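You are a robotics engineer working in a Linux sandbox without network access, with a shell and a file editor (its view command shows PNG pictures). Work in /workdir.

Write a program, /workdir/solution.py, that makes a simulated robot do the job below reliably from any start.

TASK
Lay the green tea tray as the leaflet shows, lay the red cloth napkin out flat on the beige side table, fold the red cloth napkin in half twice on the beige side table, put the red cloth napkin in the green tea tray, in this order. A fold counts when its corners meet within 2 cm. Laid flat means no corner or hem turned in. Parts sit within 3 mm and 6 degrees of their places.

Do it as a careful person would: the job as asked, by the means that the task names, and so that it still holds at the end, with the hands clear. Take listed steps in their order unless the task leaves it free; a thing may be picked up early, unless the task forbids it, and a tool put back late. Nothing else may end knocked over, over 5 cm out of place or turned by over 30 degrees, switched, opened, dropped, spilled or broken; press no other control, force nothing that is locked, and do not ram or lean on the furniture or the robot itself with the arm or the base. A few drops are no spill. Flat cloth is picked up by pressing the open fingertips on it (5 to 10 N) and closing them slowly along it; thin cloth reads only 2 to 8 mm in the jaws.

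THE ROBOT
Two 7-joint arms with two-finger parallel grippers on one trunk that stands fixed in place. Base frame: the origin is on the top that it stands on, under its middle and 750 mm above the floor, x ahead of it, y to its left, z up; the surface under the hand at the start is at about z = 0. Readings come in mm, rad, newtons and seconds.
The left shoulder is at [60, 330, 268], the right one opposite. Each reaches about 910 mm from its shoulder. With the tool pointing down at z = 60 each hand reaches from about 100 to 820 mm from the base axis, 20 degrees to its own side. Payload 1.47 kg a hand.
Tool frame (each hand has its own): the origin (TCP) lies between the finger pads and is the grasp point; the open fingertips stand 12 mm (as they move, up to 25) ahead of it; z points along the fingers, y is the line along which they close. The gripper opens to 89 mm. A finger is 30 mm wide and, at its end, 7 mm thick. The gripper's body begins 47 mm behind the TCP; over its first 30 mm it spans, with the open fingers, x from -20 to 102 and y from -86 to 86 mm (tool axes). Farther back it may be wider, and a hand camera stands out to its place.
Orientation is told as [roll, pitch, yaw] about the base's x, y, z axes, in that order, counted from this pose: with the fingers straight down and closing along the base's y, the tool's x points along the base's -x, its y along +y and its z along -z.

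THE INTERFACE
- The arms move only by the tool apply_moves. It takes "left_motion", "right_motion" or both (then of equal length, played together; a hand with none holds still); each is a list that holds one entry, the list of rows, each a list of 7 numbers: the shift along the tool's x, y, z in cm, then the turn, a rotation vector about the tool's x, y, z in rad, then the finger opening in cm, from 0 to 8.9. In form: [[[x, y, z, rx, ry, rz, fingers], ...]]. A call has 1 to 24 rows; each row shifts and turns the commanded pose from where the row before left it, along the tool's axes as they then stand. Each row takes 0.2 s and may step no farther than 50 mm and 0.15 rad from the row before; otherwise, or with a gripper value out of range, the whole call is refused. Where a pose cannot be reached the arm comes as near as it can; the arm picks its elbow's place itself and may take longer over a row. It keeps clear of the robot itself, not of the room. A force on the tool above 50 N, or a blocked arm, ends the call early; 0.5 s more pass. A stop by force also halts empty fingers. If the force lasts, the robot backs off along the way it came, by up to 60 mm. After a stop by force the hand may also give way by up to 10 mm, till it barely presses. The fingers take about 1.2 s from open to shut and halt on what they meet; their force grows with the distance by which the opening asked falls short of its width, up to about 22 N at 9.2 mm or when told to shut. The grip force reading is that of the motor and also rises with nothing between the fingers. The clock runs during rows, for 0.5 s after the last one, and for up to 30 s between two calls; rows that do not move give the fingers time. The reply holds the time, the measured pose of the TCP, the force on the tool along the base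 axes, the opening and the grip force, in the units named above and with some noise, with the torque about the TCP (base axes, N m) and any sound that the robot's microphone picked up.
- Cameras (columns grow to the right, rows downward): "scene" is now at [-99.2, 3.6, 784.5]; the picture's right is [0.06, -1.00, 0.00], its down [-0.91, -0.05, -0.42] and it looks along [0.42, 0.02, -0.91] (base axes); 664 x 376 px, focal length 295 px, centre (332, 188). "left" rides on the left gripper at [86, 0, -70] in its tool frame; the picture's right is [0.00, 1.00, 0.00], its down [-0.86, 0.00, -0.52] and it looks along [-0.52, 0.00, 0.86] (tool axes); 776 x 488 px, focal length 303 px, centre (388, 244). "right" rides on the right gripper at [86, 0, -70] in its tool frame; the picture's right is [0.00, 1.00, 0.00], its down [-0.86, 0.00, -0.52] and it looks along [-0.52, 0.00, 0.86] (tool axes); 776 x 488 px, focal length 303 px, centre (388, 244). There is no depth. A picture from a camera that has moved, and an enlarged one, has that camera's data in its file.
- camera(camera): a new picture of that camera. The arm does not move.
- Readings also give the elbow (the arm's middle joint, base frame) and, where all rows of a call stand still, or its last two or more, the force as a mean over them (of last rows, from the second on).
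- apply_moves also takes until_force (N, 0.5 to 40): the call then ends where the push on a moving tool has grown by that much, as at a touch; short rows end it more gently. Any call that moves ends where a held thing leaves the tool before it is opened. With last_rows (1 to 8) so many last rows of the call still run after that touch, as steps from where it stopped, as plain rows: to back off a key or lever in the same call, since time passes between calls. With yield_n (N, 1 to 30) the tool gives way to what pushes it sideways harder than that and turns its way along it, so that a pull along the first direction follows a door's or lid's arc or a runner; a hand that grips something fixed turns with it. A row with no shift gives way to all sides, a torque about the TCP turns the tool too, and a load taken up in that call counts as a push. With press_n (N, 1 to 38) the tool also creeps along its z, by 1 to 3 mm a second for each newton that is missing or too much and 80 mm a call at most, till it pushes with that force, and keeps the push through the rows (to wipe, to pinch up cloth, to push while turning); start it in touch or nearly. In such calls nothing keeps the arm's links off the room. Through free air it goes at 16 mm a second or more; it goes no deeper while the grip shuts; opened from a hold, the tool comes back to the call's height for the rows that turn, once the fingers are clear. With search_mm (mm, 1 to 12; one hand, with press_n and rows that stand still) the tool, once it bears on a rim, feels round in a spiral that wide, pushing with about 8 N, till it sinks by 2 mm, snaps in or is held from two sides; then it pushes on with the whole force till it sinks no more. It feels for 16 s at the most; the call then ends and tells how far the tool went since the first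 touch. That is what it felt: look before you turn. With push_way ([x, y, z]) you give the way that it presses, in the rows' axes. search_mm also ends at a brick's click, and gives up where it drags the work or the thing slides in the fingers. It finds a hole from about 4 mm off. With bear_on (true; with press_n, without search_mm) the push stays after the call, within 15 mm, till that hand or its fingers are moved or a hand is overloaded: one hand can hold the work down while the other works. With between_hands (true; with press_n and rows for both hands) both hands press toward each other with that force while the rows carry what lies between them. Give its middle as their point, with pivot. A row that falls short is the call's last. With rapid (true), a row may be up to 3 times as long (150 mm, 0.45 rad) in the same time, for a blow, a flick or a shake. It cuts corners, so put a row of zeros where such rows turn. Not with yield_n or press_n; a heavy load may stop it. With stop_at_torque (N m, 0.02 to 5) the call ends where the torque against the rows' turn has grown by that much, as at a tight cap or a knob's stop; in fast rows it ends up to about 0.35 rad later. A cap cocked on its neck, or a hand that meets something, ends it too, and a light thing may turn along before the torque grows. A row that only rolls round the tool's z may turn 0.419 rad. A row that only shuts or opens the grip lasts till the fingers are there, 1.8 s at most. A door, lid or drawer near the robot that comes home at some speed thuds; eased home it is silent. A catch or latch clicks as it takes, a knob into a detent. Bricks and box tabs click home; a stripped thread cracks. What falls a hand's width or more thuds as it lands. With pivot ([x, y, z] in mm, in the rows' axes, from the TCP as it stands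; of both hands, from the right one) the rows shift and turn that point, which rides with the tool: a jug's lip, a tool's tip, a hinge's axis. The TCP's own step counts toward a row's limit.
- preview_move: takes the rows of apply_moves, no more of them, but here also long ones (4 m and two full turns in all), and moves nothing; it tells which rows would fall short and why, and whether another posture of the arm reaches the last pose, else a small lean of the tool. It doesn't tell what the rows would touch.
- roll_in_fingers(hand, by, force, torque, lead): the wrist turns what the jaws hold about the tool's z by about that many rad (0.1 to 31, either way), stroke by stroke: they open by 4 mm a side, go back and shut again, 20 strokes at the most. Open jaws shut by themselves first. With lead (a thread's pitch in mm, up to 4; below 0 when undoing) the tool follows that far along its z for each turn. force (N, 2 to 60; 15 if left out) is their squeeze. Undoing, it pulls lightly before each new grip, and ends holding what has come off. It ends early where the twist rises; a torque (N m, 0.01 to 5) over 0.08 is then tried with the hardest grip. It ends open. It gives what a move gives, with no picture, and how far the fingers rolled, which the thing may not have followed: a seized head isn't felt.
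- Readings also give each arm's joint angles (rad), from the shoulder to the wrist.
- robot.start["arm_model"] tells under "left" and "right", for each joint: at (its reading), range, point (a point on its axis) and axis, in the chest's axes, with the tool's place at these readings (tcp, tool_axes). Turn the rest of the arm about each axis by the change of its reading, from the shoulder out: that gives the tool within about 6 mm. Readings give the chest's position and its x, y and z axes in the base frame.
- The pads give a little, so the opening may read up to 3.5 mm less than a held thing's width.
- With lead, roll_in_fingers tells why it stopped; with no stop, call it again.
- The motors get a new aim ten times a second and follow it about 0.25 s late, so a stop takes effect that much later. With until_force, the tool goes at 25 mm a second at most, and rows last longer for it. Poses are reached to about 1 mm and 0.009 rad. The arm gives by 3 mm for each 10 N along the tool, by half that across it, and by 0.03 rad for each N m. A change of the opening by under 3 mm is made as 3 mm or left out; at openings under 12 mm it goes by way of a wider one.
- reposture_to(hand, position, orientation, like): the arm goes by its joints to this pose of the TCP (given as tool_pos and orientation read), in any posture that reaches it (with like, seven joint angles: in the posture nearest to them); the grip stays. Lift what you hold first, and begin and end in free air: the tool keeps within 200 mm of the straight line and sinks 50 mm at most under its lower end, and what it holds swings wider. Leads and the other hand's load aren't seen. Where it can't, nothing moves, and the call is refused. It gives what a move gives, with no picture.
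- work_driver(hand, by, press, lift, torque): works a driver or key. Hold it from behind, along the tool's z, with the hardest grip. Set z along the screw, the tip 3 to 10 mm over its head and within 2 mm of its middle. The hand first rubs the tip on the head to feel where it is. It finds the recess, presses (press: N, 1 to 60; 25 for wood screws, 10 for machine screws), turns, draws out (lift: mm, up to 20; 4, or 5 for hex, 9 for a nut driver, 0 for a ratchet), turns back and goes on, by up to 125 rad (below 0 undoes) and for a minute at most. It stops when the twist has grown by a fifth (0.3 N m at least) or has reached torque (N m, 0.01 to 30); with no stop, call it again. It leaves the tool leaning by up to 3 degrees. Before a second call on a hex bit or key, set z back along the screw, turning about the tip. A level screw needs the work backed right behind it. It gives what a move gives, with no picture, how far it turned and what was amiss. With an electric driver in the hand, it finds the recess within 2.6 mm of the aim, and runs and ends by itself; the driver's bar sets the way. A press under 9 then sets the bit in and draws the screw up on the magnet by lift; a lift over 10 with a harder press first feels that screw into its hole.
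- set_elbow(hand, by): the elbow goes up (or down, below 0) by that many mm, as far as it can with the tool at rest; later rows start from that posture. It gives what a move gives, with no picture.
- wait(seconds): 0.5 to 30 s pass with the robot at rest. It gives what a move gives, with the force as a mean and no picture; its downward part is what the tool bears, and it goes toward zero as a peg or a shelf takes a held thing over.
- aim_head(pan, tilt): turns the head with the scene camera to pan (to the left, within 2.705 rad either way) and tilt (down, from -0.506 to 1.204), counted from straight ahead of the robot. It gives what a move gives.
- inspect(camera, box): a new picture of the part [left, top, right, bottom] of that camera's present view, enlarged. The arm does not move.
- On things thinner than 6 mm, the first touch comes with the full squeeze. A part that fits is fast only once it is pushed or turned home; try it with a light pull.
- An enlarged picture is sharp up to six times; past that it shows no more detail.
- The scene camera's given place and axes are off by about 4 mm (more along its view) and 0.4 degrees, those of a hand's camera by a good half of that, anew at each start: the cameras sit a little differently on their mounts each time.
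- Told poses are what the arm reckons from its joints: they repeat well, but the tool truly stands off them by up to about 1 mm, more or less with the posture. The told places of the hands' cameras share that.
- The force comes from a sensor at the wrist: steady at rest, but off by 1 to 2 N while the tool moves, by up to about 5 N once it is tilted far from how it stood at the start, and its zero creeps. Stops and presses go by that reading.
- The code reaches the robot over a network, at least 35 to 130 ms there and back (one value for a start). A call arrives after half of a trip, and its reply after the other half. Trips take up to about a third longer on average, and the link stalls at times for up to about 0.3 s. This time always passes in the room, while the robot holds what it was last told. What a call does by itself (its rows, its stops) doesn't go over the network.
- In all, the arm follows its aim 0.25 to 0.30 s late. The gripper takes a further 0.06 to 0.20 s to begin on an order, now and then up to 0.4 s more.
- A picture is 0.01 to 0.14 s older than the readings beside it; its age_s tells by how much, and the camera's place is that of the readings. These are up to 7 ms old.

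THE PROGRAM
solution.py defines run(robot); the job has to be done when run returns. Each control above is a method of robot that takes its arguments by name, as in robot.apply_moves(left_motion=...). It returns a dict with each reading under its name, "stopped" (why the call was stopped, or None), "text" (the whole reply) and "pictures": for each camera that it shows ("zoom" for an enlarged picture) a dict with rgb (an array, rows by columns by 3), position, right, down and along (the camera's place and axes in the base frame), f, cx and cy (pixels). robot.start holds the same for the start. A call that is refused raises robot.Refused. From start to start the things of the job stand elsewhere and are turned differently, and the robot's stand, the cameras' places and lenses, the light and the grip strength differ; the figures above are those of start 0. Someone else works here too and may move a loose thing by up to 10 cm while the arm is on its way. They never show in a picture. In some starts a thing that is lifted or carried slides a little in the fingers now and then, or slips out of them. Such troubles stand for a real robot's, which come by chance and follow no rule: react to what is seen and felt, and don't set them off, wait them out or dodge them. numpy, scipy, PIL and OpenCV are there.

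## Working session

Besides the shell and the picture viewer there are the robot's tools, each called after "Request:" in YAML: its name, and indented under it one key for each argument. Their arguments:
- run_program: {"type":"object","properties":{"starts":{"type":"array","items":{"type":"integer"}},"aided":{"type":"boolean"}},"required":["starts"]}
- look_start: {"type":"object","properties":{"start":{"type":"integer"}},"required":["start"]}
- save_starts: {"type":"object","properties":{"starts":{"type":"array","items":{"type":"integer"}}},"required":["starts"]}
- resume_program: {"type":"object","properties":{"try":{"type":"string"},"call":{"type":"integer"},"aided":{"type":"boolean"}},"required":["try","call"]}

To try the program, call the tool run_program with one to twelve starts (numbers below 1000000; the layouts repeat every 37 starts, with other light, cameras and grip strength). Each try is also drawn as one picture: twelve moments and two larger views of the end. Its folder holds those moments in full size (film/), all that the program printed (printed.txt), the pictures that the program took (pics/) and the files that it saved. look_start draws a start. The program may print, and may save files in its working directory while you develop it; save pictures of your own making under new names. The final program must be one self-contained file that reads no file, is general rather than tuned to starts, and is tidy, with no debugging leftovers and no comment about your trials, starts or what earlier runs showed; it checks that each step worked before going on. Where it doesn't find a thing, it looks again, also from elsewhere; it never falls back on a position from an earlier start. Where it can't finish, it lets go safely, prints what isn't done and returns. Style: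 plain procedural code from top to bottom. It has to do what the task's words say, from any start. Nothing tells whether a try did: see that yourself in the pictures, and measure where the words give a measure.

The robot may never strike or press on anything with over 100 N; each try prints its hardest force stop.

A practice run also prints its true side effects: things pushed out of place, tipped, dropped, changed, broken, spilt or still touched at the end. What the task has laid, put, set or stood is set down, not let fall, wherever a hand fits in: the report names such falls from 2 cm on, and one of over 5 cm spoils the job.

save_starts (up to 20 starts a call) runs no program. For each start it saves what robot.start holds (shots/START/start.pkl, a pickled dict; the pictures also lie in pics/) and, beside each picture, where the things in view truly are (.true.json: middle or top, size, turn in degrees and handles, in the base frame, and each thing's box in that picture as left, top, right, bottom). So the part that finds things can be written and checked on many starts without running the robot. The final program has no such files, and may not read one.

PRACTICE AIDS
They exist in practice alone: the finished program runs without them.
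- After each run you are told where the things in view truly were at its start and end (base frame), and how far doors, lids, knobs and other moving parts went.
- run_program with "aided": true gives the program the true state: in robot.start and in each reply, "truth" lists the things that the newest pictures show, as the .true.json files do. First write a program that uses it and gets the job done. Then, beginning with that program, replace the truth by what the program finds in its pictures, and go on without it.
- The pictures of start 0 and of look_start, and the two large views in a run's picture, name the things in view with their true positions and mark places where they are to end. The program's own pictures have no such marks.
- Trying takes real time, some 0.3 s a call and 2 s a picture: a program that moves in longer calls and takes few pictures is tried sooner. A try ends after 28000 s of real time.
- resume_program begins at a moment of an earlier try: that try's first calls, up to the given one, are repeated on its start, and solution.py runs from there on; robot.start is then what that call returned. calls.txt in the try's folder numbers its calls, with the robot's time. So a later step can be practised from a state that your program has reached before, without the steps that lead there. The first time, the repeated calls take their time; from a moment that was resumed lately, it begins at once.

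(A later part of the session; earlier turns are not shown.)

```bash
cd /workdir; cat src/cloth.py
```

```text
# ---------------------------------------------------------------- handling cloth

def slack(hand, xy, z=30.0):
    """How far points are inside the space where a hand that points down may work at any yaw."""
    x, y = np.moveaxis(np.asarray(xy, float), -1, 0)
    (far, left), (row_x, row_y) = now["table"][1], now["row"][:2]
    own, other = (np.hypot(x - 60, y - 330 * s) for s in ((1, -1) if hand == "left" else (-1, 1)))
    leaflet = np.hypot(np.maximum(now["leaflet"][0] - x, 0), np.maximum(y - now["leaflet"][1], 0))
    beaker = np.hypot(x - row_x, y - row_y - RING_PITCH)
    nearest = 219 + (0.2 * max(640 - left, 0) if hand == "left" else 0)
    return np.min([reach_at(z) - 12 - own, own - nearest + 0.12 * z, other - 187 + 0.06 * z, far - 120 - x, left - 115 - y, leaflet - 110, beaker - 145, y - row_y - 180, x - 165], 0)


def off_arm(p, hand, q):
    """How far points p are from an arm that reaches from its shoulder to points q."""
    arm, to_p = q - SHOULDER[hand], p - SHOULDER[hand]
    along = np.clip((arm * to_p).sum(-1) / (arm * arm).sum(-1), 0, 1)
    return np.linalg.norm(to_p - along[..., None] * arm, axis=-1)


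def hands_room(left, right):
    """How far the hands are inside their spaces at these points, and clear of each other's arms."""
    clear = np.minimum(190.0, 0.9 * np.linalg.norm(left - right, axis=-1))
    return np.min([slack("left", left), slack("right", right), off_arm(left, "right", right) - clear, off_arm(right, "left", left) - clear], 0)


def line_room(middle, way, ahead, half):
    """The room for both hands at the ends of a line that lies across a direction, some way ahead of a middle."""
    return hands_room(*(in_frame(middle, way, ahead, side * half * np.sign(np.cos(way))) for side in (1, -1)))


def work_spot():
    return np.array([390.0, np.clip(now["row"][1] + 470, 40.0, 190.0)])


def find_lane(sides, half, path, wish, turns, size, suits=None):
    """Where to lay hanging cloth of a size down: the end of the way, its direction, and the path shortened to fit.

    suits rates the cloth's middle and direction for the step that is to follow.
    """
    ends = mesh((180, now["row"][1] + 180), now["table"][1] - 110, 10.0, 0.0)[..., :2].reshape(-1, 2)
    best = (-np.inf,)
    for way in wish + np.unique([turns, np.negative(turns)]):
        middles = in_frame(ends, way, 14 - size[0] / 2, 0.0)
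        rims = [in_frame(middles, way, a * size[0] / 2, b * size[1] / 2) for a in (-1, 1) for b in (-1, 1)]
        lies = np.min([np.maximum(slack("left", p), slack("right", p)) for p in rims], 0)
        merit = 0.25 * np.minimum(lies, 25) - 0.03 * abs(middles - work_spot()).sum(1) - 7 * abs(way - wish) + (suits(middles, way) if suits else 0)
        for scale in (1.0, 0.94, 0.88, 0.82, 0.76):
            free = np.full(len(ends), np.inf)
            for back, z in path:
                spots = {h: in_frame(ends, way, -back * scale, side * half) for h, side in sides.items()}
                clear = [off_arm(spots[a], b, spots[b]) - min(150, 1.75 * half) for a in spots for b in spots if a != b]
                free = np.min([free, *clear, *(slack(h, p, z + TIP) for h, p in spots.items())], 0)
            total = merit + 2 * np.minimum(free, 2) + 110 * scale
            if total.max() > best[0]:
                best = total.max(), ends[total.argmax()], way, [(back * scale, z) for back, z in path]
                now["dev_lane"] = free[total.argmax()], lies[total.argmax()], suits and suits(middles[total.argmax()], way)
    note("lane", best[1], best[2], best[3][0], "free, lies, suits", *now["dev_lane"])
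    return best[1:]


def fingertips(hand):
    return position(hand) + TIP * attitude(hand)[:, 2]


def held_at(tips, lean):
    return {"p": tips - TIP * tool(0.0, lean)[:, 2], "lean": lean}


def unwrapped(hand, p, yaw):
    return azimuth(hand, p) - twist(hand, p, yaw)


def either_way(hand, p, yaw, turn, later, other=None):
    """Of a yaw at p and its opposite, the one that leaves the wrist most room for a turn and the points that follow.

    The hand's camera is kept from facing the point where the other hand works close by.
    """
    def spare(y):
        first = twist(hand, p, y)
        crowded = other is not None and np.linalg.norm(other - p) < 240 and unit(p - other) @ heading(y) > 0.45
        return min(3 * (np.pi - abs(first - np.pi)) - 0.7, 0.9, *(np.pi - abs(azimuth(hand, q) - y - turn - np.pi) for q in later)) - crowded

    return max((unwrapped(hand, p, yaw + k * np.pi) for k in (0, 1)), key=lambda y: spare(y) - 0.02 * wrist_travel(hand, p, y))


def bear(holds, frames, step=25.0):
    """Carry cloth through frames (middle, direction, half the hands' distance, height of the fingertips).

    holds gives each hand's side of the direction, its yaw against it and its lean along it. Returns whether all still hold.
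    """
    paths = {hand: [] for hand in holds}
    for middle, way, half, z in frames:
        for hand, (side, yaw, lean) in holds.items():
            tips = at(in_frame(middle, way, 0.0, side * half), z)
            yaw = np.clip(way + yaw, azimuth(hand, tips) - 2 * np.pi + 0.4, azimuth(hand, tips) - 0.4)
            paths[hand].append({**held_at(tips, lean_to(way, lean)), "yaw": yaw})
    return glide(paths, step) and all(width(h) > 1.2 for h in holds)


def lane_ends(lane, aside):
    return [in_frame(lane[0], lane[1], -back, aside) for back in (0, lane[2][0][0])]


def held_line(sides, lane):
    """The middle between the hands' fingertips, the way that they face (within half a turn of a lane's) and half their distance."""
    left, right = fingertips("left")[:2], fingertips("right")[:2]
    way = np.arctan2(*(left - right)[::-1]) - sides["left"] * np.pi / 2
    return (left + right) / 2, lane[1] + wrap(way - lane[1]), np.linalg.norm(left - right) / 2


def lifting(middle, way, half, lane, new_half):
    """Frames that lift cloth from where it is held to the start of a lane."""
    end, new_way, path = lane
    first, last = np.r_[middle, way, half, min(path[0][1], 150)], np.r_[end - path[0][0] * heading(new_way), new_way, new_half, path[0][1]]
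    steps = np.linspace(first, last, 2 + int(abs(new_way - way) / 0.5))
    return [(s[:2], *s[2:]) for s in steps]


def landing(lane, half):
    end, way, path = lane
    return [(end - back * heading(way), way, half, z) for back, z in path[1:]]


def apart(hand, by):
    """Where a hand is after it has gone away from the other one by some distance."""
    return position(hand) + by * unit(at(position(hand) - position("left" if hand == "right" else "right"), 0.0))


def squeeze(hands, **options):
    """Shut fingers that are nearly closed, and once more where they halt with a weak grip."""
    for _ in range(3):
        move({h: [{"grip": 6.0}] for h in hands}, **options)
        move({h: [{"grip": 0.0}] for h in hands})
        hands = [h for h in hands if now["reply"][h + "_grip_force"] < 15]
        if not hands:
            return


def pinch(spots, gap, top=4.0, inward=0.0):
    """Press the open fingertips on the cloth, close them along it and lift a little. Returns the widths that they hold."""
    move({h: [{"p": at(xy, position(h)[2]), "grip": gap}, {"p": at(xy, top + tips_ahead(gap) + 12), "step": 25}] for h, xy in spots.items()})
    press_down(spots, PRESS)
    move({h: [{"p": apart(h, -inward), "grip": 14.0, "rows": int(gap / 6)}] for h in spots}, press_n=PRESS)
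    squeeze(list(spots), press_n=PRESS)
    move({h: [{"p": position(h) + [0, 0, 8], "step": 8}] for h in spots})
    note("pinch", {h: (width(h), now["reply"][h + "_grip_force"], gap) for h in spots})
    return np.array([width(h) for h in spots])


def stretch(most):
    """Draw the hands apart until the cloth between them is taut; returns how far apart they then are."""
    left, right = position("left"), position("right")
    more = unit(left - right) * (most - np.linalg.norm(left - right)) / 2
    move({"left": [{"p": left + more}], "right": [{"p": right - more}]}, 5.0, until_force=2.5)
    return np.linalg.norm(position("left") - position("right"))


def leave(hands, way, gap=22.0, ahead=25.0):
    """Open the fingers and go off the cloth, ahead and up."""
    move({h: [{"grip": gap, "rows": 2}] for h in hands})
    move({h: [{"p": position(h) + at(ahead * heading(way), 25), "step": 12}, {"p": position(h) + at(ahead * heading(way), 95)}] for h in hands})


def press_down(hands, press):
    """Bring the fingertips down on the cloth and press."""
    for hand in hands:
        go(hand, p=at(position(hand), tips_ahead(width(hand)) - 6), step=3, options={"until_force": 3.0})
    move({h: [{"rows": 3}] for h in hands}, press_n=press)


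def unpinch(hands, gap, outward=0.0, lift=90.0):
    """Open the fingers along the table, which spreads the pinched ridge out again, and lift them."""
    press_down(hands, 5.0)
    move({h: [{"p": apart(h, outward), "grip": gap, "rows": int(gap / 6)}, {"rows": 2}] for h in hands}, press_n=5.0)
    move({h: [{"p": position(h) + [0, 0, 20], "step": 10}, {"p": position(h) + [0, 0, lift]}] for h in hands})


def forget_napkin():
    """The napkin is about to change: its folds, and which of its grips and hems were tried, no longer count."""
    now.update(folds=[], creases=[], held=[], tried=[])


def give_up_hold(hands):
    """Lower what the hands still hold to the table and let it go."""
    note("GIVE UP", [width(h) for h in hands])
    forget_napkin()
    glide({h: [{"p": at(position(h), min(position(h)[2], 60.0))}] for h in hands}, 25.0)
    leave(hands, 0.0, 40.0, 0.0)


def hover(hand, xy, yaw, gap):
    """Go above a point of the napkin and look at it from there."""
    rise(hand, 110.0)
    travel(hand, at(xy, 120.0), yaw, then=[{"p": at(xy, 27.0)}], grip=gap)
    grid = mesh(xy - 130, xy + 130, CELL, 2.0)
    pic = picture(hand)
    keep(tag("hover_" + hand[0]), pic)
    return shape_of(grid, *cloth_layers(pic, grid))


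def make_way(xy):
    """Before both hands go to their points: take the right one out of the left one's way to xy."""
    if np.linalg.norm(np.linspace(position("left")[:2], xy, 20) - position("right")[:2], axis=1).min() < 260:
        park("right")


def draw_in(xy):
    """Press on the napkin where it lies too close to a shoulder or a wall, and slide it toward the open."""
    hand = min(HANDS, key=lambda h: reach(h, xy))
    shift = work_spot() + [0, 110] - xy
    way = np.arctan2(*shift[::-1]) if reach(hand, xy) > 260 else azimuth(hand, xy)
    lean = lean_to(way, 0.4)
    take_turn(hand)
    rise(hand, HOVER)
    travel(hand, at(xy + 90 * heading(way), 130.0), way + np.pi, grip=14.0)
    glide({hand: [held_at(at(xy, z), lean) for z in (90.0, 45.0)]})
    down = {"push_way": (attitude(hand).T @ [0, 0, -1]).tolist()}
    go(hand, p=position(hand) - [0, 0, 45], step=4, options={"until_force": 2.5})
    go(hand, p=position(hand) + at(120 * unit(heading(way) + unit(shift)), 0.0), step=12, options={"press_n": 4.0, **down})
    go(hand, p=position(hand) + [0, 0, 90])
    now["napkin"] = now["napkin"] + 110 * unit(heading(way) + unit(shift))


def view_napkin():
    """The napkin's shape from above, in as many views as it takes to see all of it."""
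    (_, right), (far, left) = now["table"]
    grid = mesh((-20, max(right, now["row"][1] - 160)), (far - 12, left - 12), CELL, 2.0)
    searches = [(250, left - 220), work_spot(), (500, left - 220), (330, now["row"][1] + 100)]
    layers, aim, looks = np.zeros((3,) + grid.shape[:2]), now["napkin"], 0
    while True:
        hand = "left" if aim[1] > now["row"][1] + 200 else "right"
        spot = np.array([max(aim[0], 340.0), min(aim[1], left - 170)]) - SHOULDER[hand]
        spot = at(SHOULDER[hand] + unit(spot) * min(np.linalg.norm(spot), 540.0), 410.0)
        take_turn(hand)
        rise(hand, HOVER)
        travel(hand, spot, azimuth(hand, spot) + np.pi, lean=lean_to(azimuth(hand, spot), -0.2), grip=OPEN)
        pic = picture(hand)
        seen = np.array(cloth_layers(pic, grid))
        layers = np.where(seen[2] > 0, seen, layers)
        shape = shape_of(grid, layers[0], layers[1], layers[2] > 0)
        if shape is None and not searches:
            raise RuntimeError("the napkin was not found")
        looks += shape is not None
        if shape is not None and (shape["hidden"].mean() < 0.01 or looks == 3):
            now["napkin"] = shape["middle"]
            saw(pic, shape)
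            return shape
        aim = searches.pop(0) if shape is None else shape["middle"] + 90 * unit(shape["outline"][shape["hidden"]].mean(0) - shape["middle"])


# ---------------------------------------------------------------- laying the napkin flat

def grips_of(shape, hems):
    """Places near the rim where a ridge can be pinched up along the weave: what each lies on, and what it is worth."""
    tips, grips = tips_of(shape), []
    corners = [t["p"] for t in tips if t["square"] > 0.55]
    for tip in tips:
        for side in (-1, 1):
            ridge = tip["way"] - side * np.pi / 4
            if tip["square"] > 0.55:
                grips.append({"p": in_frame(tip["p"], ridge, 13.0, side * 38.0), "ridge": ridge, "on": "corner", "worth": 0.4 * tip["square"]})
            elif tip["angle"] < 2.0:
                grips.append({"p": in_frame(tip["p"], ridge, 12.0, side * 27.0), "ridge": ridge, "on": "tip", "worth": 0.3 * tip["square"] - 0.2})
    for hem in hems:
        count = len(hem["points"])
        for i in np.linspace(1, count - 2, count // 4 + 2).astype(int):
            to_corner = min((np.linalg.norm(hem["points"][i] - c) for c in corners), default=200.0)
            if to_corner > 60:
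                worth = min(count / 30, 1.0) * (0.35 + 0.3 * (85 < to_corner < 190)) - 0.1
                grips.append({"p": hem["points"][i] + 13 * heading(hem["ways"][i]), "ridge": hem["ways"][i], "on": "hem", "worth": worth})
    points, ways, _ = rim_of(shape)
    for p, way in zip(points[::6], ways[::6]):
        spot = p + 20 * heading(way)
        if all(np.linalg.norm(spot - c) > 60 for c in corners):
            ridge = way + wrap(4 * (weave_at(shape, spot) - way)) / 4
            grips.append({"p": spot, "ridge": ridge, "on": "cloth", "worth": -0.25 * any(np.linalg.norm(spot - t["p"]) < 45 for t in tips)})
    for grip in grips:
        grip["cover"] = read(shape, "patch", in_frame(grip["p"], grip["ridge"], [[-8], [0], [12]], [-22, -15, 15, 22])).mean()
        if any(np.cos(grip["ridge"] - way) < -0.8 for way in now["folds"] + now["creases"]):
            grip.update(on="cloth", worth=-0.5)
    return [g for g in grips if g["cover"] > 0.8]


def come_over(hand, shape, p, yaw, gap, landmark=None):
    """Hover over a point of the napkin and return its place as seen from there; None if the napkin no longer lies as it did."""
    closer = hover(hand, p, yaw, gap)
    if closer is None:
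        return None
    landmark = p if landmark is None else landmark
    window = mesh(landmark - 45, landmark + 45, 3.0, 0.0)[..., :2].reshape(-1, 2)
    shifts = mesh((-12, -12), (12.1, 12.1), 1.5, 0.0)[..., :2].reshape(-1, 2)
    misfit = sum(abs(read(closer, layer, window + shifts[:, None]) - read(shape, layer, window)).mean(1) for layer in ("patch", "stripes"))
    best = np.argmin(misfit + 0.0005 * np.linalg.norm(shifts, axis=1))
    note("closer", hand, shifts[best], misfit[best])
    return p + shifts[best] * (misfit[best] < 0.22) if misfit[best] < 0.38 else None


def facing(shape, left, right):
    """For two points of the rim: the way from the napkin's body to the line through them, and each hand's side of that way."""
    line = np.arctan2(*(left - right)[::-1])
    side = 1 if (left - shape["middle"]) @ heading(line - np.pi / 2) > 0 else -1
    return line - side * np.pi / 2, {"left": side, "right": -side}


def pinch_up(spots, gap):
    """Pinch crumpled cloth, again and wider where the fingers come up empty. Returns whether all hands hold it."""
    for more in (0.0, 10.0):
        pinch(spots, gap + more, 22.0)
        spots = {h: xy for h, xy in spots.items() if width(h) < 1.3}
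        if not spots:
            return True
    return False


def hang(shape, grip):
    """Lift the napkin by one grip until it hangs free, and draw it out along the table."""
    p, gap = grip["p"], 34.0 if grip["on"] == "tip" else 40.0
    hand = "left"
    lane = find_lane({hand: 0}, 0.0, HANG, -np.pi / 2, np.arange(0, 1.0, 0.15), (400, 120))
    end, way, path = lane
    turn = wrap(way - np.arctan2(*(p - shape["middle"])[::-1]))
    yaw = either_way(hand, p, grip["ridge"], turn, [end - path[0][0] * heading(way), end])
    take_turn(hand)
    p = come_over(hand, shape, p, yaw, gap)
    if p is None:
        return
    holds = {hand: (0, yaw + turn - way, 0.0)}
    forget_napkin()
    if not (pinch_up({hand: p}, gap) and bear(holds, lifting(p, way - turn, 0.0, lane, 0.0), 45.0) and bear(holds, landing(lane, 0.0), 32.0)):
        return give_up_hold([hand])
    leave([hand], way, 30.0, 20.0)
    now["napkin"] = end - 170 * heading(way)


def ready_hands(shape, grips, half, gap, turns, suits=None):
    """Choose a lane for spreading, and bring both hands over their grips. Returns the lane, spots and holds, or None."""
    way, sides = facing(shape, *(g["p"] for g in grips.values()))
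    lane = find_lane(sides, half, SPREAD, (1 - sides["left"]) * np.pi / 2, turns, (SIDE, SIDE), suits)
    spots, holds, turn = {}, {}, wrap(lane[1] - way)
    make_way(grips["left"]["p"])
    for hand, other in (HANDS, HANDS[::-1]):
        yaw = either_way(hand, grips[hand]["p"], grips[hand]["ridge"], turn, lane_ends(lane, sides[hand] * half), grips[other]["p"])
        spots[hand], holds[hand] = come_over(hand, shape, grips[hand]["p"], yaw, gap), (sides[hand], yaw + turn - lane[1], 0.0)
        if spots[hand] is None:
            return None
    return lane, spots, holds


def spread(shape, grips):
    """Lift the napkin by two grips, draw it taut between them and lay it down, folded there, with its body trailing."""
    ready = ready_hands(shape, grips, 142.0, 38.0, (0, 0.15, 0.3, 0.45))
    if ready is None:
        return
    lane, spots, holds = ready
    sides = {h: holds[h][0] for h in HANDS}
    forget_napkin()
    half = np.linalg.norm(spots["left"] - spots["right"]) / 2
    if not (pinch_up(spots, 38.0) and bear(holds, lifting(*held_line(sides, lane), lane, min(half - 4, 130)), 35.0)):
        return give_up_hold(HANDS)
    half = stretch(320.0) / 2 - 4
    if half > 153:
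        lane = find_lane(sides, 190.0, DIAGONAL, lane[1], (0, 0.15, 0.3, 0.45), (278, 300))
        bear(holds, [(lane[0] - lane[2][0][0] * heading(lane[1]), lane[1], half, lane[2][0][1])])
        half = stretch(410.0) / 2 - 4
    note("taut", 2 * half + 8)
    film("taut")
    if not bear(holds, landing(lane, half)):
        return give_up_hold(HANDS)
    leave(HANDS, lane[1], 30.0, 15.0)
    now["napkin"], now["creases"] = lane[0] - 125 * heading(lane[1]), [lane[1]]


def flaw(hems, way):
    """How much the hem that faces a direction is turned in or crumpled (0 to 1)."""
    return np.clip((85 - sum((np.cos(hem["ways"] - way) < -0.8).sum() for hem in hems)) / 33, 0, 1)


def spread_by_hem(shape, grips):
    """Lift the napkin by one side, so that the opposite hem falls open, and lay it down again with its body trailing.

    It is laid so that it can be folded next, or taken by the hem opposite a side that is still turned in.
    """
    span = np.linalg.norm(grips["left"]["p"] - grips["right"]["p"])
    faces, hems = facing(shape, *(g["p"] for g in grips.values()))[0], hems_of(shape)
    wishes = {k: 0.12 + 0.3 * flaw(hems, faces - k * np.pi / 2) * shape["share"] for k in (-1, 1)}

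    def suits(middles, way):
        rooms = [(wish, line_room(middles, way + k * np.pi / 2, 144.0, 119.0)) for k, wish in wishes.items()]
        rooms.append((0.4, np.maximum(*(line_room(middles, way + k * np.pi / 2, 0.0, 144.0) for k in (0, 1)))))
        return sum(wish * np.clip(room, -40, 12) for wish, room in rooms)

    ready = ready_hands(shape, grips, span / 2 - 8, 42.0, (0, 0.2, 0.4, 0.55, 0.67, 0.78), suits)
    if ready is None:
        return
    lane, spots, holds = ready
    if pinch(spots, 42.0, 12.0, 16.0).min() < 1.3:
        return unpinch(HANDS, 42.0, 19.0)
    earlier = now["held"]
    forget_napkin()
    middle, way, half = held_line({h: holds[h][0] for h in HANDS}, lane)
    if not bear(holds, lifting(middle, way, half, lane, half), 35.0):
        return give_up_hold(HANDS)
    half = stretch(span + 30) / 2 - 3
    note("taut", 2 * half + 6, "span", span)
    film("taut")
    if not bear(holds, landing(lane, half)):
        return give_up_hold(HANDS)
    unpinch(HANDS, 42.0, 23.0)
    now["napkin"], now["held"] = lane[0] - 140 * heading(lane[1]), [w + lane[1] - way for w in earlier[-3:]] + [lane[1]]


def rate_pair(shape, hems, left, right):
    """How promising it is to spread the napkin by two grips, the least distance for the hands, and the way to do it."""
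    span, (way, _) = np.linalg.norm(left["p"] - right["p"]), facing(shape, left["p"], right["p"])
    ease = 0.2 * (left["p"] - right["p"])[1] / span - 0.6 * sum(np.cos(w - way) > 0.8 for w in now["held"]) - left["tried"] - right["tried"]
    beyond = max((shape["outline"] - left["p"]) @ heading(way))
    if span < 255 and all(np.cos(g["ridge"] - way) < -0.95 for g in (left, right)):
        value = 3.0 + span / 100 + 0.5 * sum(g["on"] == "corner" for g in (left, right)) + 1.6 * flaw(hems, way + np.pi) + ease
        line, hemmed = np.linspace(left["p"], right["p"], 20) + 13 * heading(way), np.vstack([shape["middle"]] + [h["points"] for h in hems])
        if all(g["on"] in ("corner", "hem") for g in (left, right)) and np.mean(np.linalg.norm(line[:, None] - hemmed, axis=-1).min(1) < 16) > 0.62:
            return value, 172.0, spread_by_hem
        if shape["share"] > 0.72 and beyond < 45:
            return value - 1.7, 200.0, spread_by_hem
    return min(span, 290) / 200 + left["worth"] + right["worth"] + ease - beyond * np.clip(5 * (shape["share"] - 0.45), 0, 1) / 110, 200.0, spread


def unfold(shape):
    """One step toward a flat napkin: spread it by a hem, else by two grips far apart, else hang it by one."""
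    hems = hems_of(shape)
    grips = [{**g, "tried": 0.6 * sum(np.linalg.norm(g["p"] - p) < 25 for p in now["tried"])} for g in grips_of(shape, hems)]
    near = {h: [g for g in grips if slack(h, g["p"]) > 0] for h in HANDS}
    couples = [(a, b) for a in near["left"] for b in near["right"] if np.linalg.norm(a["p"] - b["p"]) > 172 and a["p"][1] > b["p"][1] - 30]
    choices = sorted(((*rate_pair(shape, hems, a, b), a, b) for a, b in couples), key=lambda c: -c[0])
    for value, least, step, left, right in choices:
        if shape["share"] > 0.235 and np.linalg.norm(left["p"] - right["p"]) > least and hands_room(left["p"], right["p"]) > 0 and len(now["tried"]) < 10:
            note(step.__name__.upper(), value, [(g["p"], g["on"], round(g["worth"], 2)) for g in (left, right)])
            now["tried"] += [left["p"], right["p"]]
            return step(shape, {"left": left, "right": right})
    grip = max(grips, key=lambda g: g["worth"] + 0.7 * (g["on"] in ("tip", "corner")) + g["cover"] + 0.01 * min(slack("left", g["p"]), 5) - g["tried"]
               + (np.linalg.norm(g["p"] - shape["middle"]) - 0.5 * np.linalg.norm(g["p"] - work_spot())) / 300)
    note("HANG", grip["p"], grip["on"], grip["worth"], slack("left", grip["p"]))
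    now["tried"].append(grip["p"])
    if slack("left", grip["p"]) > 0:
        return hang(shape, grip)
    draw_in(grip["p"])


def lies_flat(shape):
    """Whether four corners lie out at their full distances, with the square between them filled."""
    corners = np.array([t["p"] for t in tips_of(shape) if t["square"] > 0.5])
    if len(corners) != 4:
        return False
    spans = np.sort(np.linalg.norm(corners[:, None] - corners, axis=-1), axis=1)
    hemmed = sum(len(hem["points"]) for hem in hems_of(shape))
    return spans[:, 1].min() > 290 and spans[:, 3].min() > 416 and shape["share"] > 0.91 and box_of(shape)[3] > 0.94 and hemmed > 320
```

```bash
cd /workdir; cat src/fold.py; cat src/base.py
```

```text
# ---------------------------------------------------------------- folding the napkin and putting it in the tray

def strip_room(middle, along):
    """How far a strip that lies there is inside the space where it can be folded again and drawn away."""
    fin, wrist, far_end, far_wrist = (in_frame(middle, along, *uv) for uv in ((82, -72), (360, 0), (-SIDE / 2, 0), (-293, 0)))
    turn = 300 * (along - azimuth("right", fin) - 0.36)
    return np.min([slack("right", fin), slack("left", far_end), turn, now["table"][1][1] - 62 - wrist[..., 1], 712 - reach("left", far_wrist)], 0)


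def closer_stripe(hand, stripe, inset, yaw, gap):
    """Hover over the end of a stripe and find it again from there; None if it has gone."""
    shape = hover(hand, stripe[0] + inset * heading(stripe[1]), yaw, gap)
    return None if shape is None else find_stripe(shape, *stripe, 12.0, 0.12)


def fold_once(shape):
    """Pinch up both ends of the middle stripe, let the halves hang side by side and lay them down.

    Returns whether the napkin lay so that it could be tried.
    """
    middle, line, _, _ = box_of(shape)
    sides, spots, holds = {"left": 1, "right": -1}, {}, {}
    way = max((line % (np.pi / 2) - k * np.pi / 2 for k in (0, 1)), key=lambda w: min(line_room(middle, w, 0.0, 144.0), 5) - abs(w))
    stripes = {h: find_stripe(shape, in_frame(middle, way, 0.0, s * SIDE / 2), way - s * np.pi / 2) for h, s in sides.items()}
    if any(s is None for s in stripes.values()) or line_room(middle, way, 0.0, 144.0) < -5 or len(now["tried"]) > 2:
        return False
    note("FOLD1")
    now["tried"].append(middle)
    lane = find_lane(sides, 146.0, FOLD, 0.0, (0, 0.1, 0.2, 0.3, 0.4), (SIDE / 2, SIDE), lambda p, w: np.interp(strip_room(p, w + np.pi / 2), [-500, 0, 20], [-1000, 0, 10]))
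    make_way(stripes["left"][0])
    for hand, side in sides.items():
        yaw = either_way(hand, stripes[hand][0], way + np.pi / 2, lane[1] - way, lane_ends(lane, side * 146.0))
        stripe = closer_stripe(hand, stripes[hand], 13.0, yaw, 38.0)
        if stripe is None:
            return True
        spots[hand], holds[hand] = stripe[0] + 13 * heading(stripe[1]) - 1.0 * heading(way), (side, yaw - way, 0.0)
    widths = pinch(spots, 38.0)
    if widths.min() < 1.35 or widths.max() > 6:
        unpinch(HANDS, 38.0)
        return True
    forget_napkin()
    middle, way, half = held_line(sides, lane)
    if bear(holds, lifting(middle, way, half - 1, lane, half - 2)):
        half = stretch(320.0) / 2 - 3
        leaves("hang1", lane[1])
        if bear(holds, landing(lane, half)):
            leave(HANDS, lane[1])
            now["napkin"], now["folds"] = lane[0] - 65 * heading(lane[1]), [lane[1]]
            return True
    give_up_hold(HANDS)
    return True


def folded_once(shape):
    _, _, (length, breadth), full = box_of(shape)
    return len(now["folds"]) == 1 and 303 < length < 327 and 143 < breadth < 163 and full > 0.945


def tilted(tip, way, angle, gap):
    """A stop for a hand whose wrist leans toward a direction, given the place of the fingertip on that side."""
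    lean = lean_to(way, angle)
    return {"p": tip + rot([*lean, 0.0]) @ at(-gap / 2 * heading(way), tips_ahead(gap)), "lean": lean, "grip": gap}


def straddle(edge, way, inset):
    """Pin the cloth inside an edge with one fingertip of the right hand, and close the other on it from outside."""
    def pinned(z, gap):
        return tilted(at(edge - inset * heading(way), z), way + np.pi, -0.14, gap)

    move({"right": [pinned(28.0, 38.0)]})
    move({"right": [pinned(0.0, 38.0)]}, 3.0, until_force=2.5)
    move({"right": [{"rows": 3}, dict(pinned(position("right")[2] - pinned(0.0, 38.0)["p"][2], 14.0), rows=8)]}, press_n=4.0)
    squeeze(["right"], press_n=4.0)
    note("straddle", width("right"), now["reply"]["right_grip_force"])
    return width("right")


def lift_fin(fin, along):
    """Take the standing ridge of the strip's spine with the right hand and raise it, so that the strip's end gapes."""
    lean = 0.14 if slack("right", fin) < 5 else 0.0
    above, down = (held_at(at(fin, z + 8 * lean), lean_to(along, -lean)) for z in (26.0, 5.8))
    move({"right": [above, dict(down, step=8), {"grip": 14.0, "rows": 3}]})
    squeeze(["right"])
    note("fin", width("right"), now["reply"]["right_grip_force"])
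    if width("right") < 1.3:
        go("right", p=at(fin, 55.0), grip=38.0)
        straddle(in_frame(fin, along, 0.0, -7.0), along - np.pi / 2, 21.0)
    if width("right") > 1.3:
        move({"right": [held_at(at(fin, 20.0), lean_to(along, -lean)), held_at(at(in_frame(fin, along, 0.0, 10.0), 46.0), lean_to(along, -0.4))]}, 12.0)
    return width("right") > 1.3


def fold_again(strip):
    """Raise the strip's left end with the right hand, slide a finger of the left under it and turn it over to the other end.

    Returns whether the strip lay so that it could be tried.
    """
    middle, line, (length, breadth), _ = box_of(strip)
    along, end, spine = line % np.pi, length / 2 - 2, breadth / 2
    note("FOLD2", strip_room(middle, along))
    if strip_room(middle, along) < -25 or len(now["tried"]) > 3:
        return False
    now["tried"].append(middle)
    take_turn("right")
    post, corner = in_frame(middle, along, [end - 100, end - 25], [7 - spine, 20 - spine])
    seen = come_over("right", strip, post, np.clip(azimuth("right", post) + 0.45, along, along + 0.1), 30.0, corner)
    if seen is None:
        return True
    middle, fin = middle + seen - post, seen + 40 * heading(along)

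    def scoop(u, v, z, angle, gap):
        return tilted(at(in_frame(middle, along, u, v), z), along, angle, gap)

    if lift_fin(fin, along):
        under = 58 - spine
        travel("left", at(in_frame(middle, along, end + 90, under), 150.0), along + np.pi / 2, grip=60.0)
        glide({"left": [scoop(end + 48, under, 38, 0.75, 60.0), scoop(end + 28, under, 7, 0.75, 60.0)]})
        move({"left": [scoop(end - 14, under, 7, 0.75, 60.0)]}, 10.0)
        lowered = held_at(at(in_frame(fin, along, 0.0, 5.0), 18.0), lean_to(along, -0.3))
        move({"left": [scoop(end - 22, under + 15, 9, 0.75, 60.0), scoop(end - 27, 14, 17, 0.95, 44.0)], "right": [{}, lowered]}, 7.0)
        move({"left": [dict(scoop(end - 29, 14, 19, 1.0, 14.0), rows=5), scoop(end - 29, 14, 19, 1.0, 6.0)]})
        squeeze(["left"])
        note("scoop", width("left"), now["reply"]["left_grip_force"])
        film("scoop")
    go("right", grip=20.0, rows=2)
    move({"right": [{"p": position("right") + [0, 0, 30], "step": 12}, {"p": position("right") + at(-100 * heading(along), 110)}]})
    park("right")
    if 1.4 < width("left") < 7:
        arc = [scoop(u, 14 - 4 * (u < 0), z, angle, 0.0) for u, z, angle in ARC + ((19 - end, 17, -0.6),)]
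        if glide({"left": arc}, 20.0):
            now.update(napkin=middle - 79 * heading(along), folds=[along - np.pi / 2, along], tried=[])
        go("left", grip=20.0, rows=2)
        off = position("left") - at(25 * heading(along), 0.0)
        move({"left": [{"p": off + [0, 0, 35], "step": 8}, {"p": off + [0, 0, 110], "lean": lean_to(along, -0.2)}]})
        go("left", p=position("left") + [0, 60, 80], lean=(0.0, 0.0))
    elif position("left")[2] < 100:
        move({"left": [scoop(end - 27, 14, 12, 0.8, 50.0), scoop(end + 28, 14, 7, 0.75, 50.0), scoop(end + 48, 14, 60, 0.5, 50.0)]}, 12.0)
        go("left", p=at(position("left"), HOVER), lean=(0.0, 0.0))
    return True


def folded_twice(shape):
    _, _, sides, full = box_of(shape)
    return len(now["folds"]) == 2 and 144 < sides[1] and sides[0] < 168 and full > 0.925


def spine_of(shape):
    """The middle of the folded napkin's first fold, and the way that this side faces."""
    middle, line, _, _ = box_of(shape)
    way = now["folds"][0] + wrap(4 * (line - now["folds"][0])) / 4
    covered = read(shape, "patch", in_frame(middle, way, np.arange(0.0, 130.0, 0.5)[:, None], [-15, 0, 15]))
    return middle + 0.5 * covered.mean(1).sum() * heading(way), way


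def draw_into_tray(shape):
    """Take all layers of the napkin at its spine, turn it toward the tray and draw it, low, over the rim."""
    (spine, way), into = spine_of(shape), now["row"][2] - np.pi / 2
    take_turn("right")
    spine = come_over("right", shape, spine, way - np.pi / 2, 38.0)
    if spine is None:
        return
    now["tried"].append(spine)
    if straddle(spine, way, (18.0, 21.0, 24.0)[len(now["tried"]) % 3]) > 1.3:
        film("spine")
        pivot = fingertips("right")[:2] - 80 * heading(way)
        inward = np.array([min(now["row"][0] - 100 - pivot[0], 0.0), 0.0])
        turn = [(way + k * (into - way), k * k * inward) for k in np.linspace(0, 1, 6)]
        frames = [(pivot + shift + 80 * heading(w), w, 0.0, 12.0) for w, shift in turn]
        ahead = (frames[-1][0] - now["row"][:2]) @ heading(into)
        course = ((-175, 35.0), (-150, 42.0), (-90, 42.0), (37, 24.0), (72, 12.0))
        frames += [(in_frame(now["row"][:2], into, d, -139.0), into, 0.0, z) for d, z in course if d > min(ahead + 20, 30)]
        bear({"right": (0, unwrapped("right", spine, way - np.pi / 2) - way, 0.0)}, frames, 15.0)
        turned = yaw_and_lean("right")[0] + np.pi / 2
        now["napkin"], now["folds"] = position("right")[:2] - 70 * heading(turned), [turned, turned + np.pi / 2]
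    leave(["right"], now["folds"][0], 22.0, 5.0)


def in_tray(shape):
    return on_tray(shape["outline"], 2.0).all()


def do_napkin():
    """Look at the napkin and take the step that is due, until it lies folded in the tray."""
    now["napkin"] = np.mean(now["cloth"], 0) if now["cloth"] else work_spot()
    for hand in HANDS[::-1]:
        park(hand)
    call("aim_head", pan=0.0, tilt=1.1)
    now.update(leaflet=leaflet_corner(picture("scene")), cloth=[])
    forget_napkin()
    for _ in range(50):
        time_check()
        shape = view_napkin()
        if in_tray(shape):
            return folded_twice(shape)
        try:
            if folded_twice(shape):
                note("CARRY")
                draw_into_tray(shape)
            elif not ((folded_once(shape) and fold_again(shape)) or (lies_flat(shape) and fold_once(shape))):
                unfold(shape)
        except RuntimeError as trouble:
            print(trouble)
            let_everything_go()
    return False
import time

import cv2
import numpy as np
from scipy import ndimage
from scipy.optimize import least_squares
from scipy.spatial.transform import Rotation

HANDS = ("left", "right")
SHOULDER = {"left": np.array([60.0, 330.0]), "right": np.array([60.0, -330.0])}
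DOWN = np.diag([-1.0, 1.0, -1.0])
OPEN = 89.0
PARTS = {
    "pot": {"rims": ((27.0, 48.0), (25.0, 48.0)), "height": 48.0, "width": 54.0, "tips": 20.0, "sink": 0.0, "seat": 0.0},
    "lid": {"rims": ((28.0, 9.0),), "height": 30.0, "width": 16.0, "tips": 16.0, "sink": 7.0, "on": "pot", "seat": 41.0},
    "holder": {"rims": ((30.0, 15.0), (22.5, 15.0)), "height": 15.0, "width": 60.0, "tips": 8.5, "sink": 0.0, "seat": 0.0},
    "beaker": {"rims": ((27.8, 76.0), (25.5, 76.0)), "height": 76.0, "width": 55.0, "tips": 50.0, "sink": 11.0, "on": "holder", "seat": 5.0},
}
RING = ((36.55, 0.0), (34.25, 0.0))
RING_PITCH = 78.9
SPOKE = np.linspace(-6.0, 6.0, 97)
RING_AHEAD = 107.5
TRAY = (157.5, 125.0)
TRAY_FLOOR = 4.0
FOREARM = (78.0, 48.0)
SETTING = (("pot", 1), ("lid", 1), ("holder", 0), ("holder", 2), ("beaker", 0), ("beaker", 2))
HOVER = 140.0
REACH = 670.0
SIDE = 315.0
MARGIN = 47.0
CELL = 1.5
TIP = 24.0
PRESS = 7.0
# Ways of laying hanging cloth down: the distance before the end and the height of the fingertips.
HANG = ((470, 440), (430, 400), (130, 100), (35, 25), (0, 8))
SPREAD = ((370, 305), (355, 279), (290, 254), (190, 158), (60, 28), (0, 7))
DIAGONAL = ((280, 245), (235, 205), (140, 110), (50, 26), (0, 7))
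FOLD = ((250, 158), (235, 147), (150, 134), (95, 112), (45, 65), (15, 26), (0, 20))
# The way of the strip's end in the second fold: the distance from the fold, the height and the hand's tilt.
ARC = ((110, 50, 0.7), (60, 95, 0.2), (0, 120, -0.3), (-60, 85, -0.55), (-108, 40, -0.6))
now = {"wood": {}, "mount": {}, "parts": [], "laid": [], "cloth": []}


def rot(v):
    return Rotation.from_rotvec(v).as_matrix()


def rotvec(m):
    return Rotation.from_matrix(m).as_rotvec()


def wrap(a):
    return (a + np.pi) % (2 * np.pi) - np.pi


def unit(v):
    v = np.asarray(v, float)
    return v / (np.linalg.norm(v) + 1e-12)


def heading(a):
    return np.array([np.cos(a), np.sin(a)])


def at(xy, z):
    return np.array([xy[0], xy[1], z], float)


def pairs(items):
    return zip(items[:-1], items[1:])


def call(name, **args):
    reply = getattr(now["robot"], name)(**args)
    now["reply"] = {**now["reply"], **reply}
    return reply


def position(hand):
    return np.array(now["reply"][hand + "_tool_pos"], float)


def attitude(hand):
    return Rotation.from_euler("xyz", now["reply"][hand + "_orientation"]).as_matrix() @ DOWN


def width(hand):
    return now["reply"][hand + "_gripper_width"]


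def force(hand):
    return np.array(now["reply"][hand + "_wrist_force"], float)


def azimuth(hand, p):
    d = np.asarray(p)[..., :2] - SHOULDER[hand]
    return np.arctan2(d[..., 1], d[..., 0])


def tool(yaw, lean=(0.0, 0.0)):
    """Tool axes for a hand that points down, turned by yaw, then leant by a level rotation vector."""
    return rot([lean[0], lean[1], 0.0]) @ rot([0.0, 0.0, yaw]) @ DOWN


def lean_to(way, angle):
    """The lean that takes the wrist toward a direction."""
    return angle * heading(way + np.pi / 2)


def yaw_and_lean(hand):
    r = attitude(hand)
    axis = np.cross([0.0, 0.0, -1.0], r[:, 2])
    lean = unit(axis) * np.arccos(np.clip(-r[2, 2], -1, 1))
    level = rot(-lean) @ r
    return np.arctan2(-level[1, 0], -level[0, 0]), lean[:2]


def twist(hand, p, yaw):
    """How far the wrist is from its stop: both 0 and 2 pi are out of range."""
    return (azimuth(hand, p) - yaw) % (2 * np.pi)


def joints(hand):
    return np.array(now["reply"][hand + "_joint angles"], float)


def skeleton(hand, angles):
    """For given joint angles: a point on each joint's axis, the axes, and the tool's place and axes."""
    model = now["arm"][hand]
    turned, shift, points, axes = np.eye(3), np.zeros(3), [], []
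    for point, axis, change in zip(model["point"], model["axis"], np.asarray(angles) - model["at"]):
        points.append(turned @ point + shift)
        axes.append(turned @ axis)
        turn = rot(unit(axes[-1]) * change)
        turned, shift = turn @ turned, turn @ (shift - points[-1]) + points[-1]
    return np.array(points) + now["chest"], np.array(axes), turned @ model["tcp"] + shift + now["chest"], turned @ model["tool_axes"]


def plan(hand, stops):
    """Unwrapped states [x, y, z, yaw, lean x, lean y, opening], from the present one through the stops."""
    p = position(hand)
    yaw, lean = yaw_and_lean(hand)
    wrist = now["reply"][hand + "_joint angles"][6]
    w = np.pi + (wrist if hand == "right" else -wrist)
    yaw = azimuth(hand, p) - w + wrap(yaw - azimuth(hand, p) + w)
    states = [np.array([*p, yaw, *lean, now["grip"][hand]])]
    for stop in stops:
        s = states[-1].copy()
        s[:3] = stop.get("p", s[:3])
        if "yaw" in stop:
            s[3] = azimuth(hand, s) - twist(hand, s, stop["yaw"])
        s[3] += stop.get("turn", 0.0)
        s[4:6] = stop.get("lean", s[4:6])
        s[6] = stop.get("grip", s[6])
        states.append(s)
    return states


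def rows_for(hand, states):
    rows = []
    for a, b in pairs(states):
        ra, rb = tool(a[3], a[4:6]), tool(b[3], b[4:6])
        rows.append([*(ra.T @ (b[:3] - a[:3]) / 10), *rotvec(ra.T @ rb), b[6] / 10])
    return [[float(v) for v in row] for row in rows]


def move(paths, step=45.0, **options):
    """Move one hand or both through lists of stops (dicts of p, yaw, lean, grip, step, rows)."""
    plans = {h: plan(h, stops) for h, stops in paths.items()}
    tracks = {h: [plans[h][0]] for h in plans}
    for k in range(max(len(s) for s in paths.values())):
        count = 1
        for h, stops in paths.items():
            if k < len(stops):
                d = plans[h][k + 1] - plans[h][k]
                turn = np.hypot(d[3], np.linalg.norm(d[4:6]))
                count = max(count, np.linalg.norm(d[:3]) / stops[k].get("step", step), turn / 0.14, stops[k].get("rows", 1))
        count = int(np.ceil(count - 1e-6))
        for h in plans:
            a, b = plans[h][min(k, len(paths[h]))], plans[h][min(k + 1, len(paths[h]))]
            tracks[h] += [a + (b - a) * (i + 1) / count for i in range(count)]
    rows = {h: rows_for(h, tracks[h]) for h in plans}
    total = len(next(iter(rows.values())))
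    for i in range(0, total, 24):
        reply = call("apply_moves", **{h + "_motion": [rows[h][i:i + 24]] for h in rows}, **options)
        for h in rows:
            now["grip"][h] = float(tracks[h][min(i + 24, total)][6])
        if reply["stopped"]:
            break
    return reply


def go(hand, step=45.0, options=None, **stop):
    return move({hand: [stop]}, step, **(options or {}))


def picture(camera):
    return as_mounted(camera, call("camera", camera=camera)["pictures"][camera])


def as_mounted(camera, pic):
    return remounted({**pic, "camera": camera}, now["mount"].get(camera, np.zeros(6)))


def project(pic, points):
    d = np.asarray(points, float) - pic["position"]
    depth = np.maximum(d @ pic["along"], 1e-3)
    return np.stack([pic["cx"] + pic["f"] * (d @ pic["right"]) / depth, pic["cy"] + pic["f"] * (d @ pic["down"]) / depth], -1)


def rays(pic, pixels):
    pixels = np.asarray(pixels, float)
    u, v = (pixels[..., :1] - pic["cx"]) / pic["f"], (pixels[..., 1:] - pic["cy"]) / pic["f"]
    return u * pic["right"] + v * pic["down"] + pic["along"]


def on_plane(pic, pixels, z=0.0):
    d = rays(pic, pixels)
    return pic["position"] + d * ((z - pic["position"][2]) / d[..., 2:])


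def zoom(camera, pic, points, margin=8):
    uv = project(pic, points)
    h, w = pic["rgb"].shape[:2]
    lo, hi = np.maximum(uv.min(0) - margin, 0), np.minimum(uv.max(0) + margin, [w, h])
    return as_mounted(camera, call("inspect", camera=camera, box=[int(v) for v in (*lo, *hi)])["pictures"]["zoom"])


def begin(robot):
    now.update(robot=robot, reply=robot.start, arm=robot.start["arm_model"], chest=np.array(robot.start["chest position"], float))
    now["grip"] = {h: OPEN if width(h) > 85 else (0.0 if robot.start[h + "_grip_force"] > 5 else width(h)) for h in HANDS}
```

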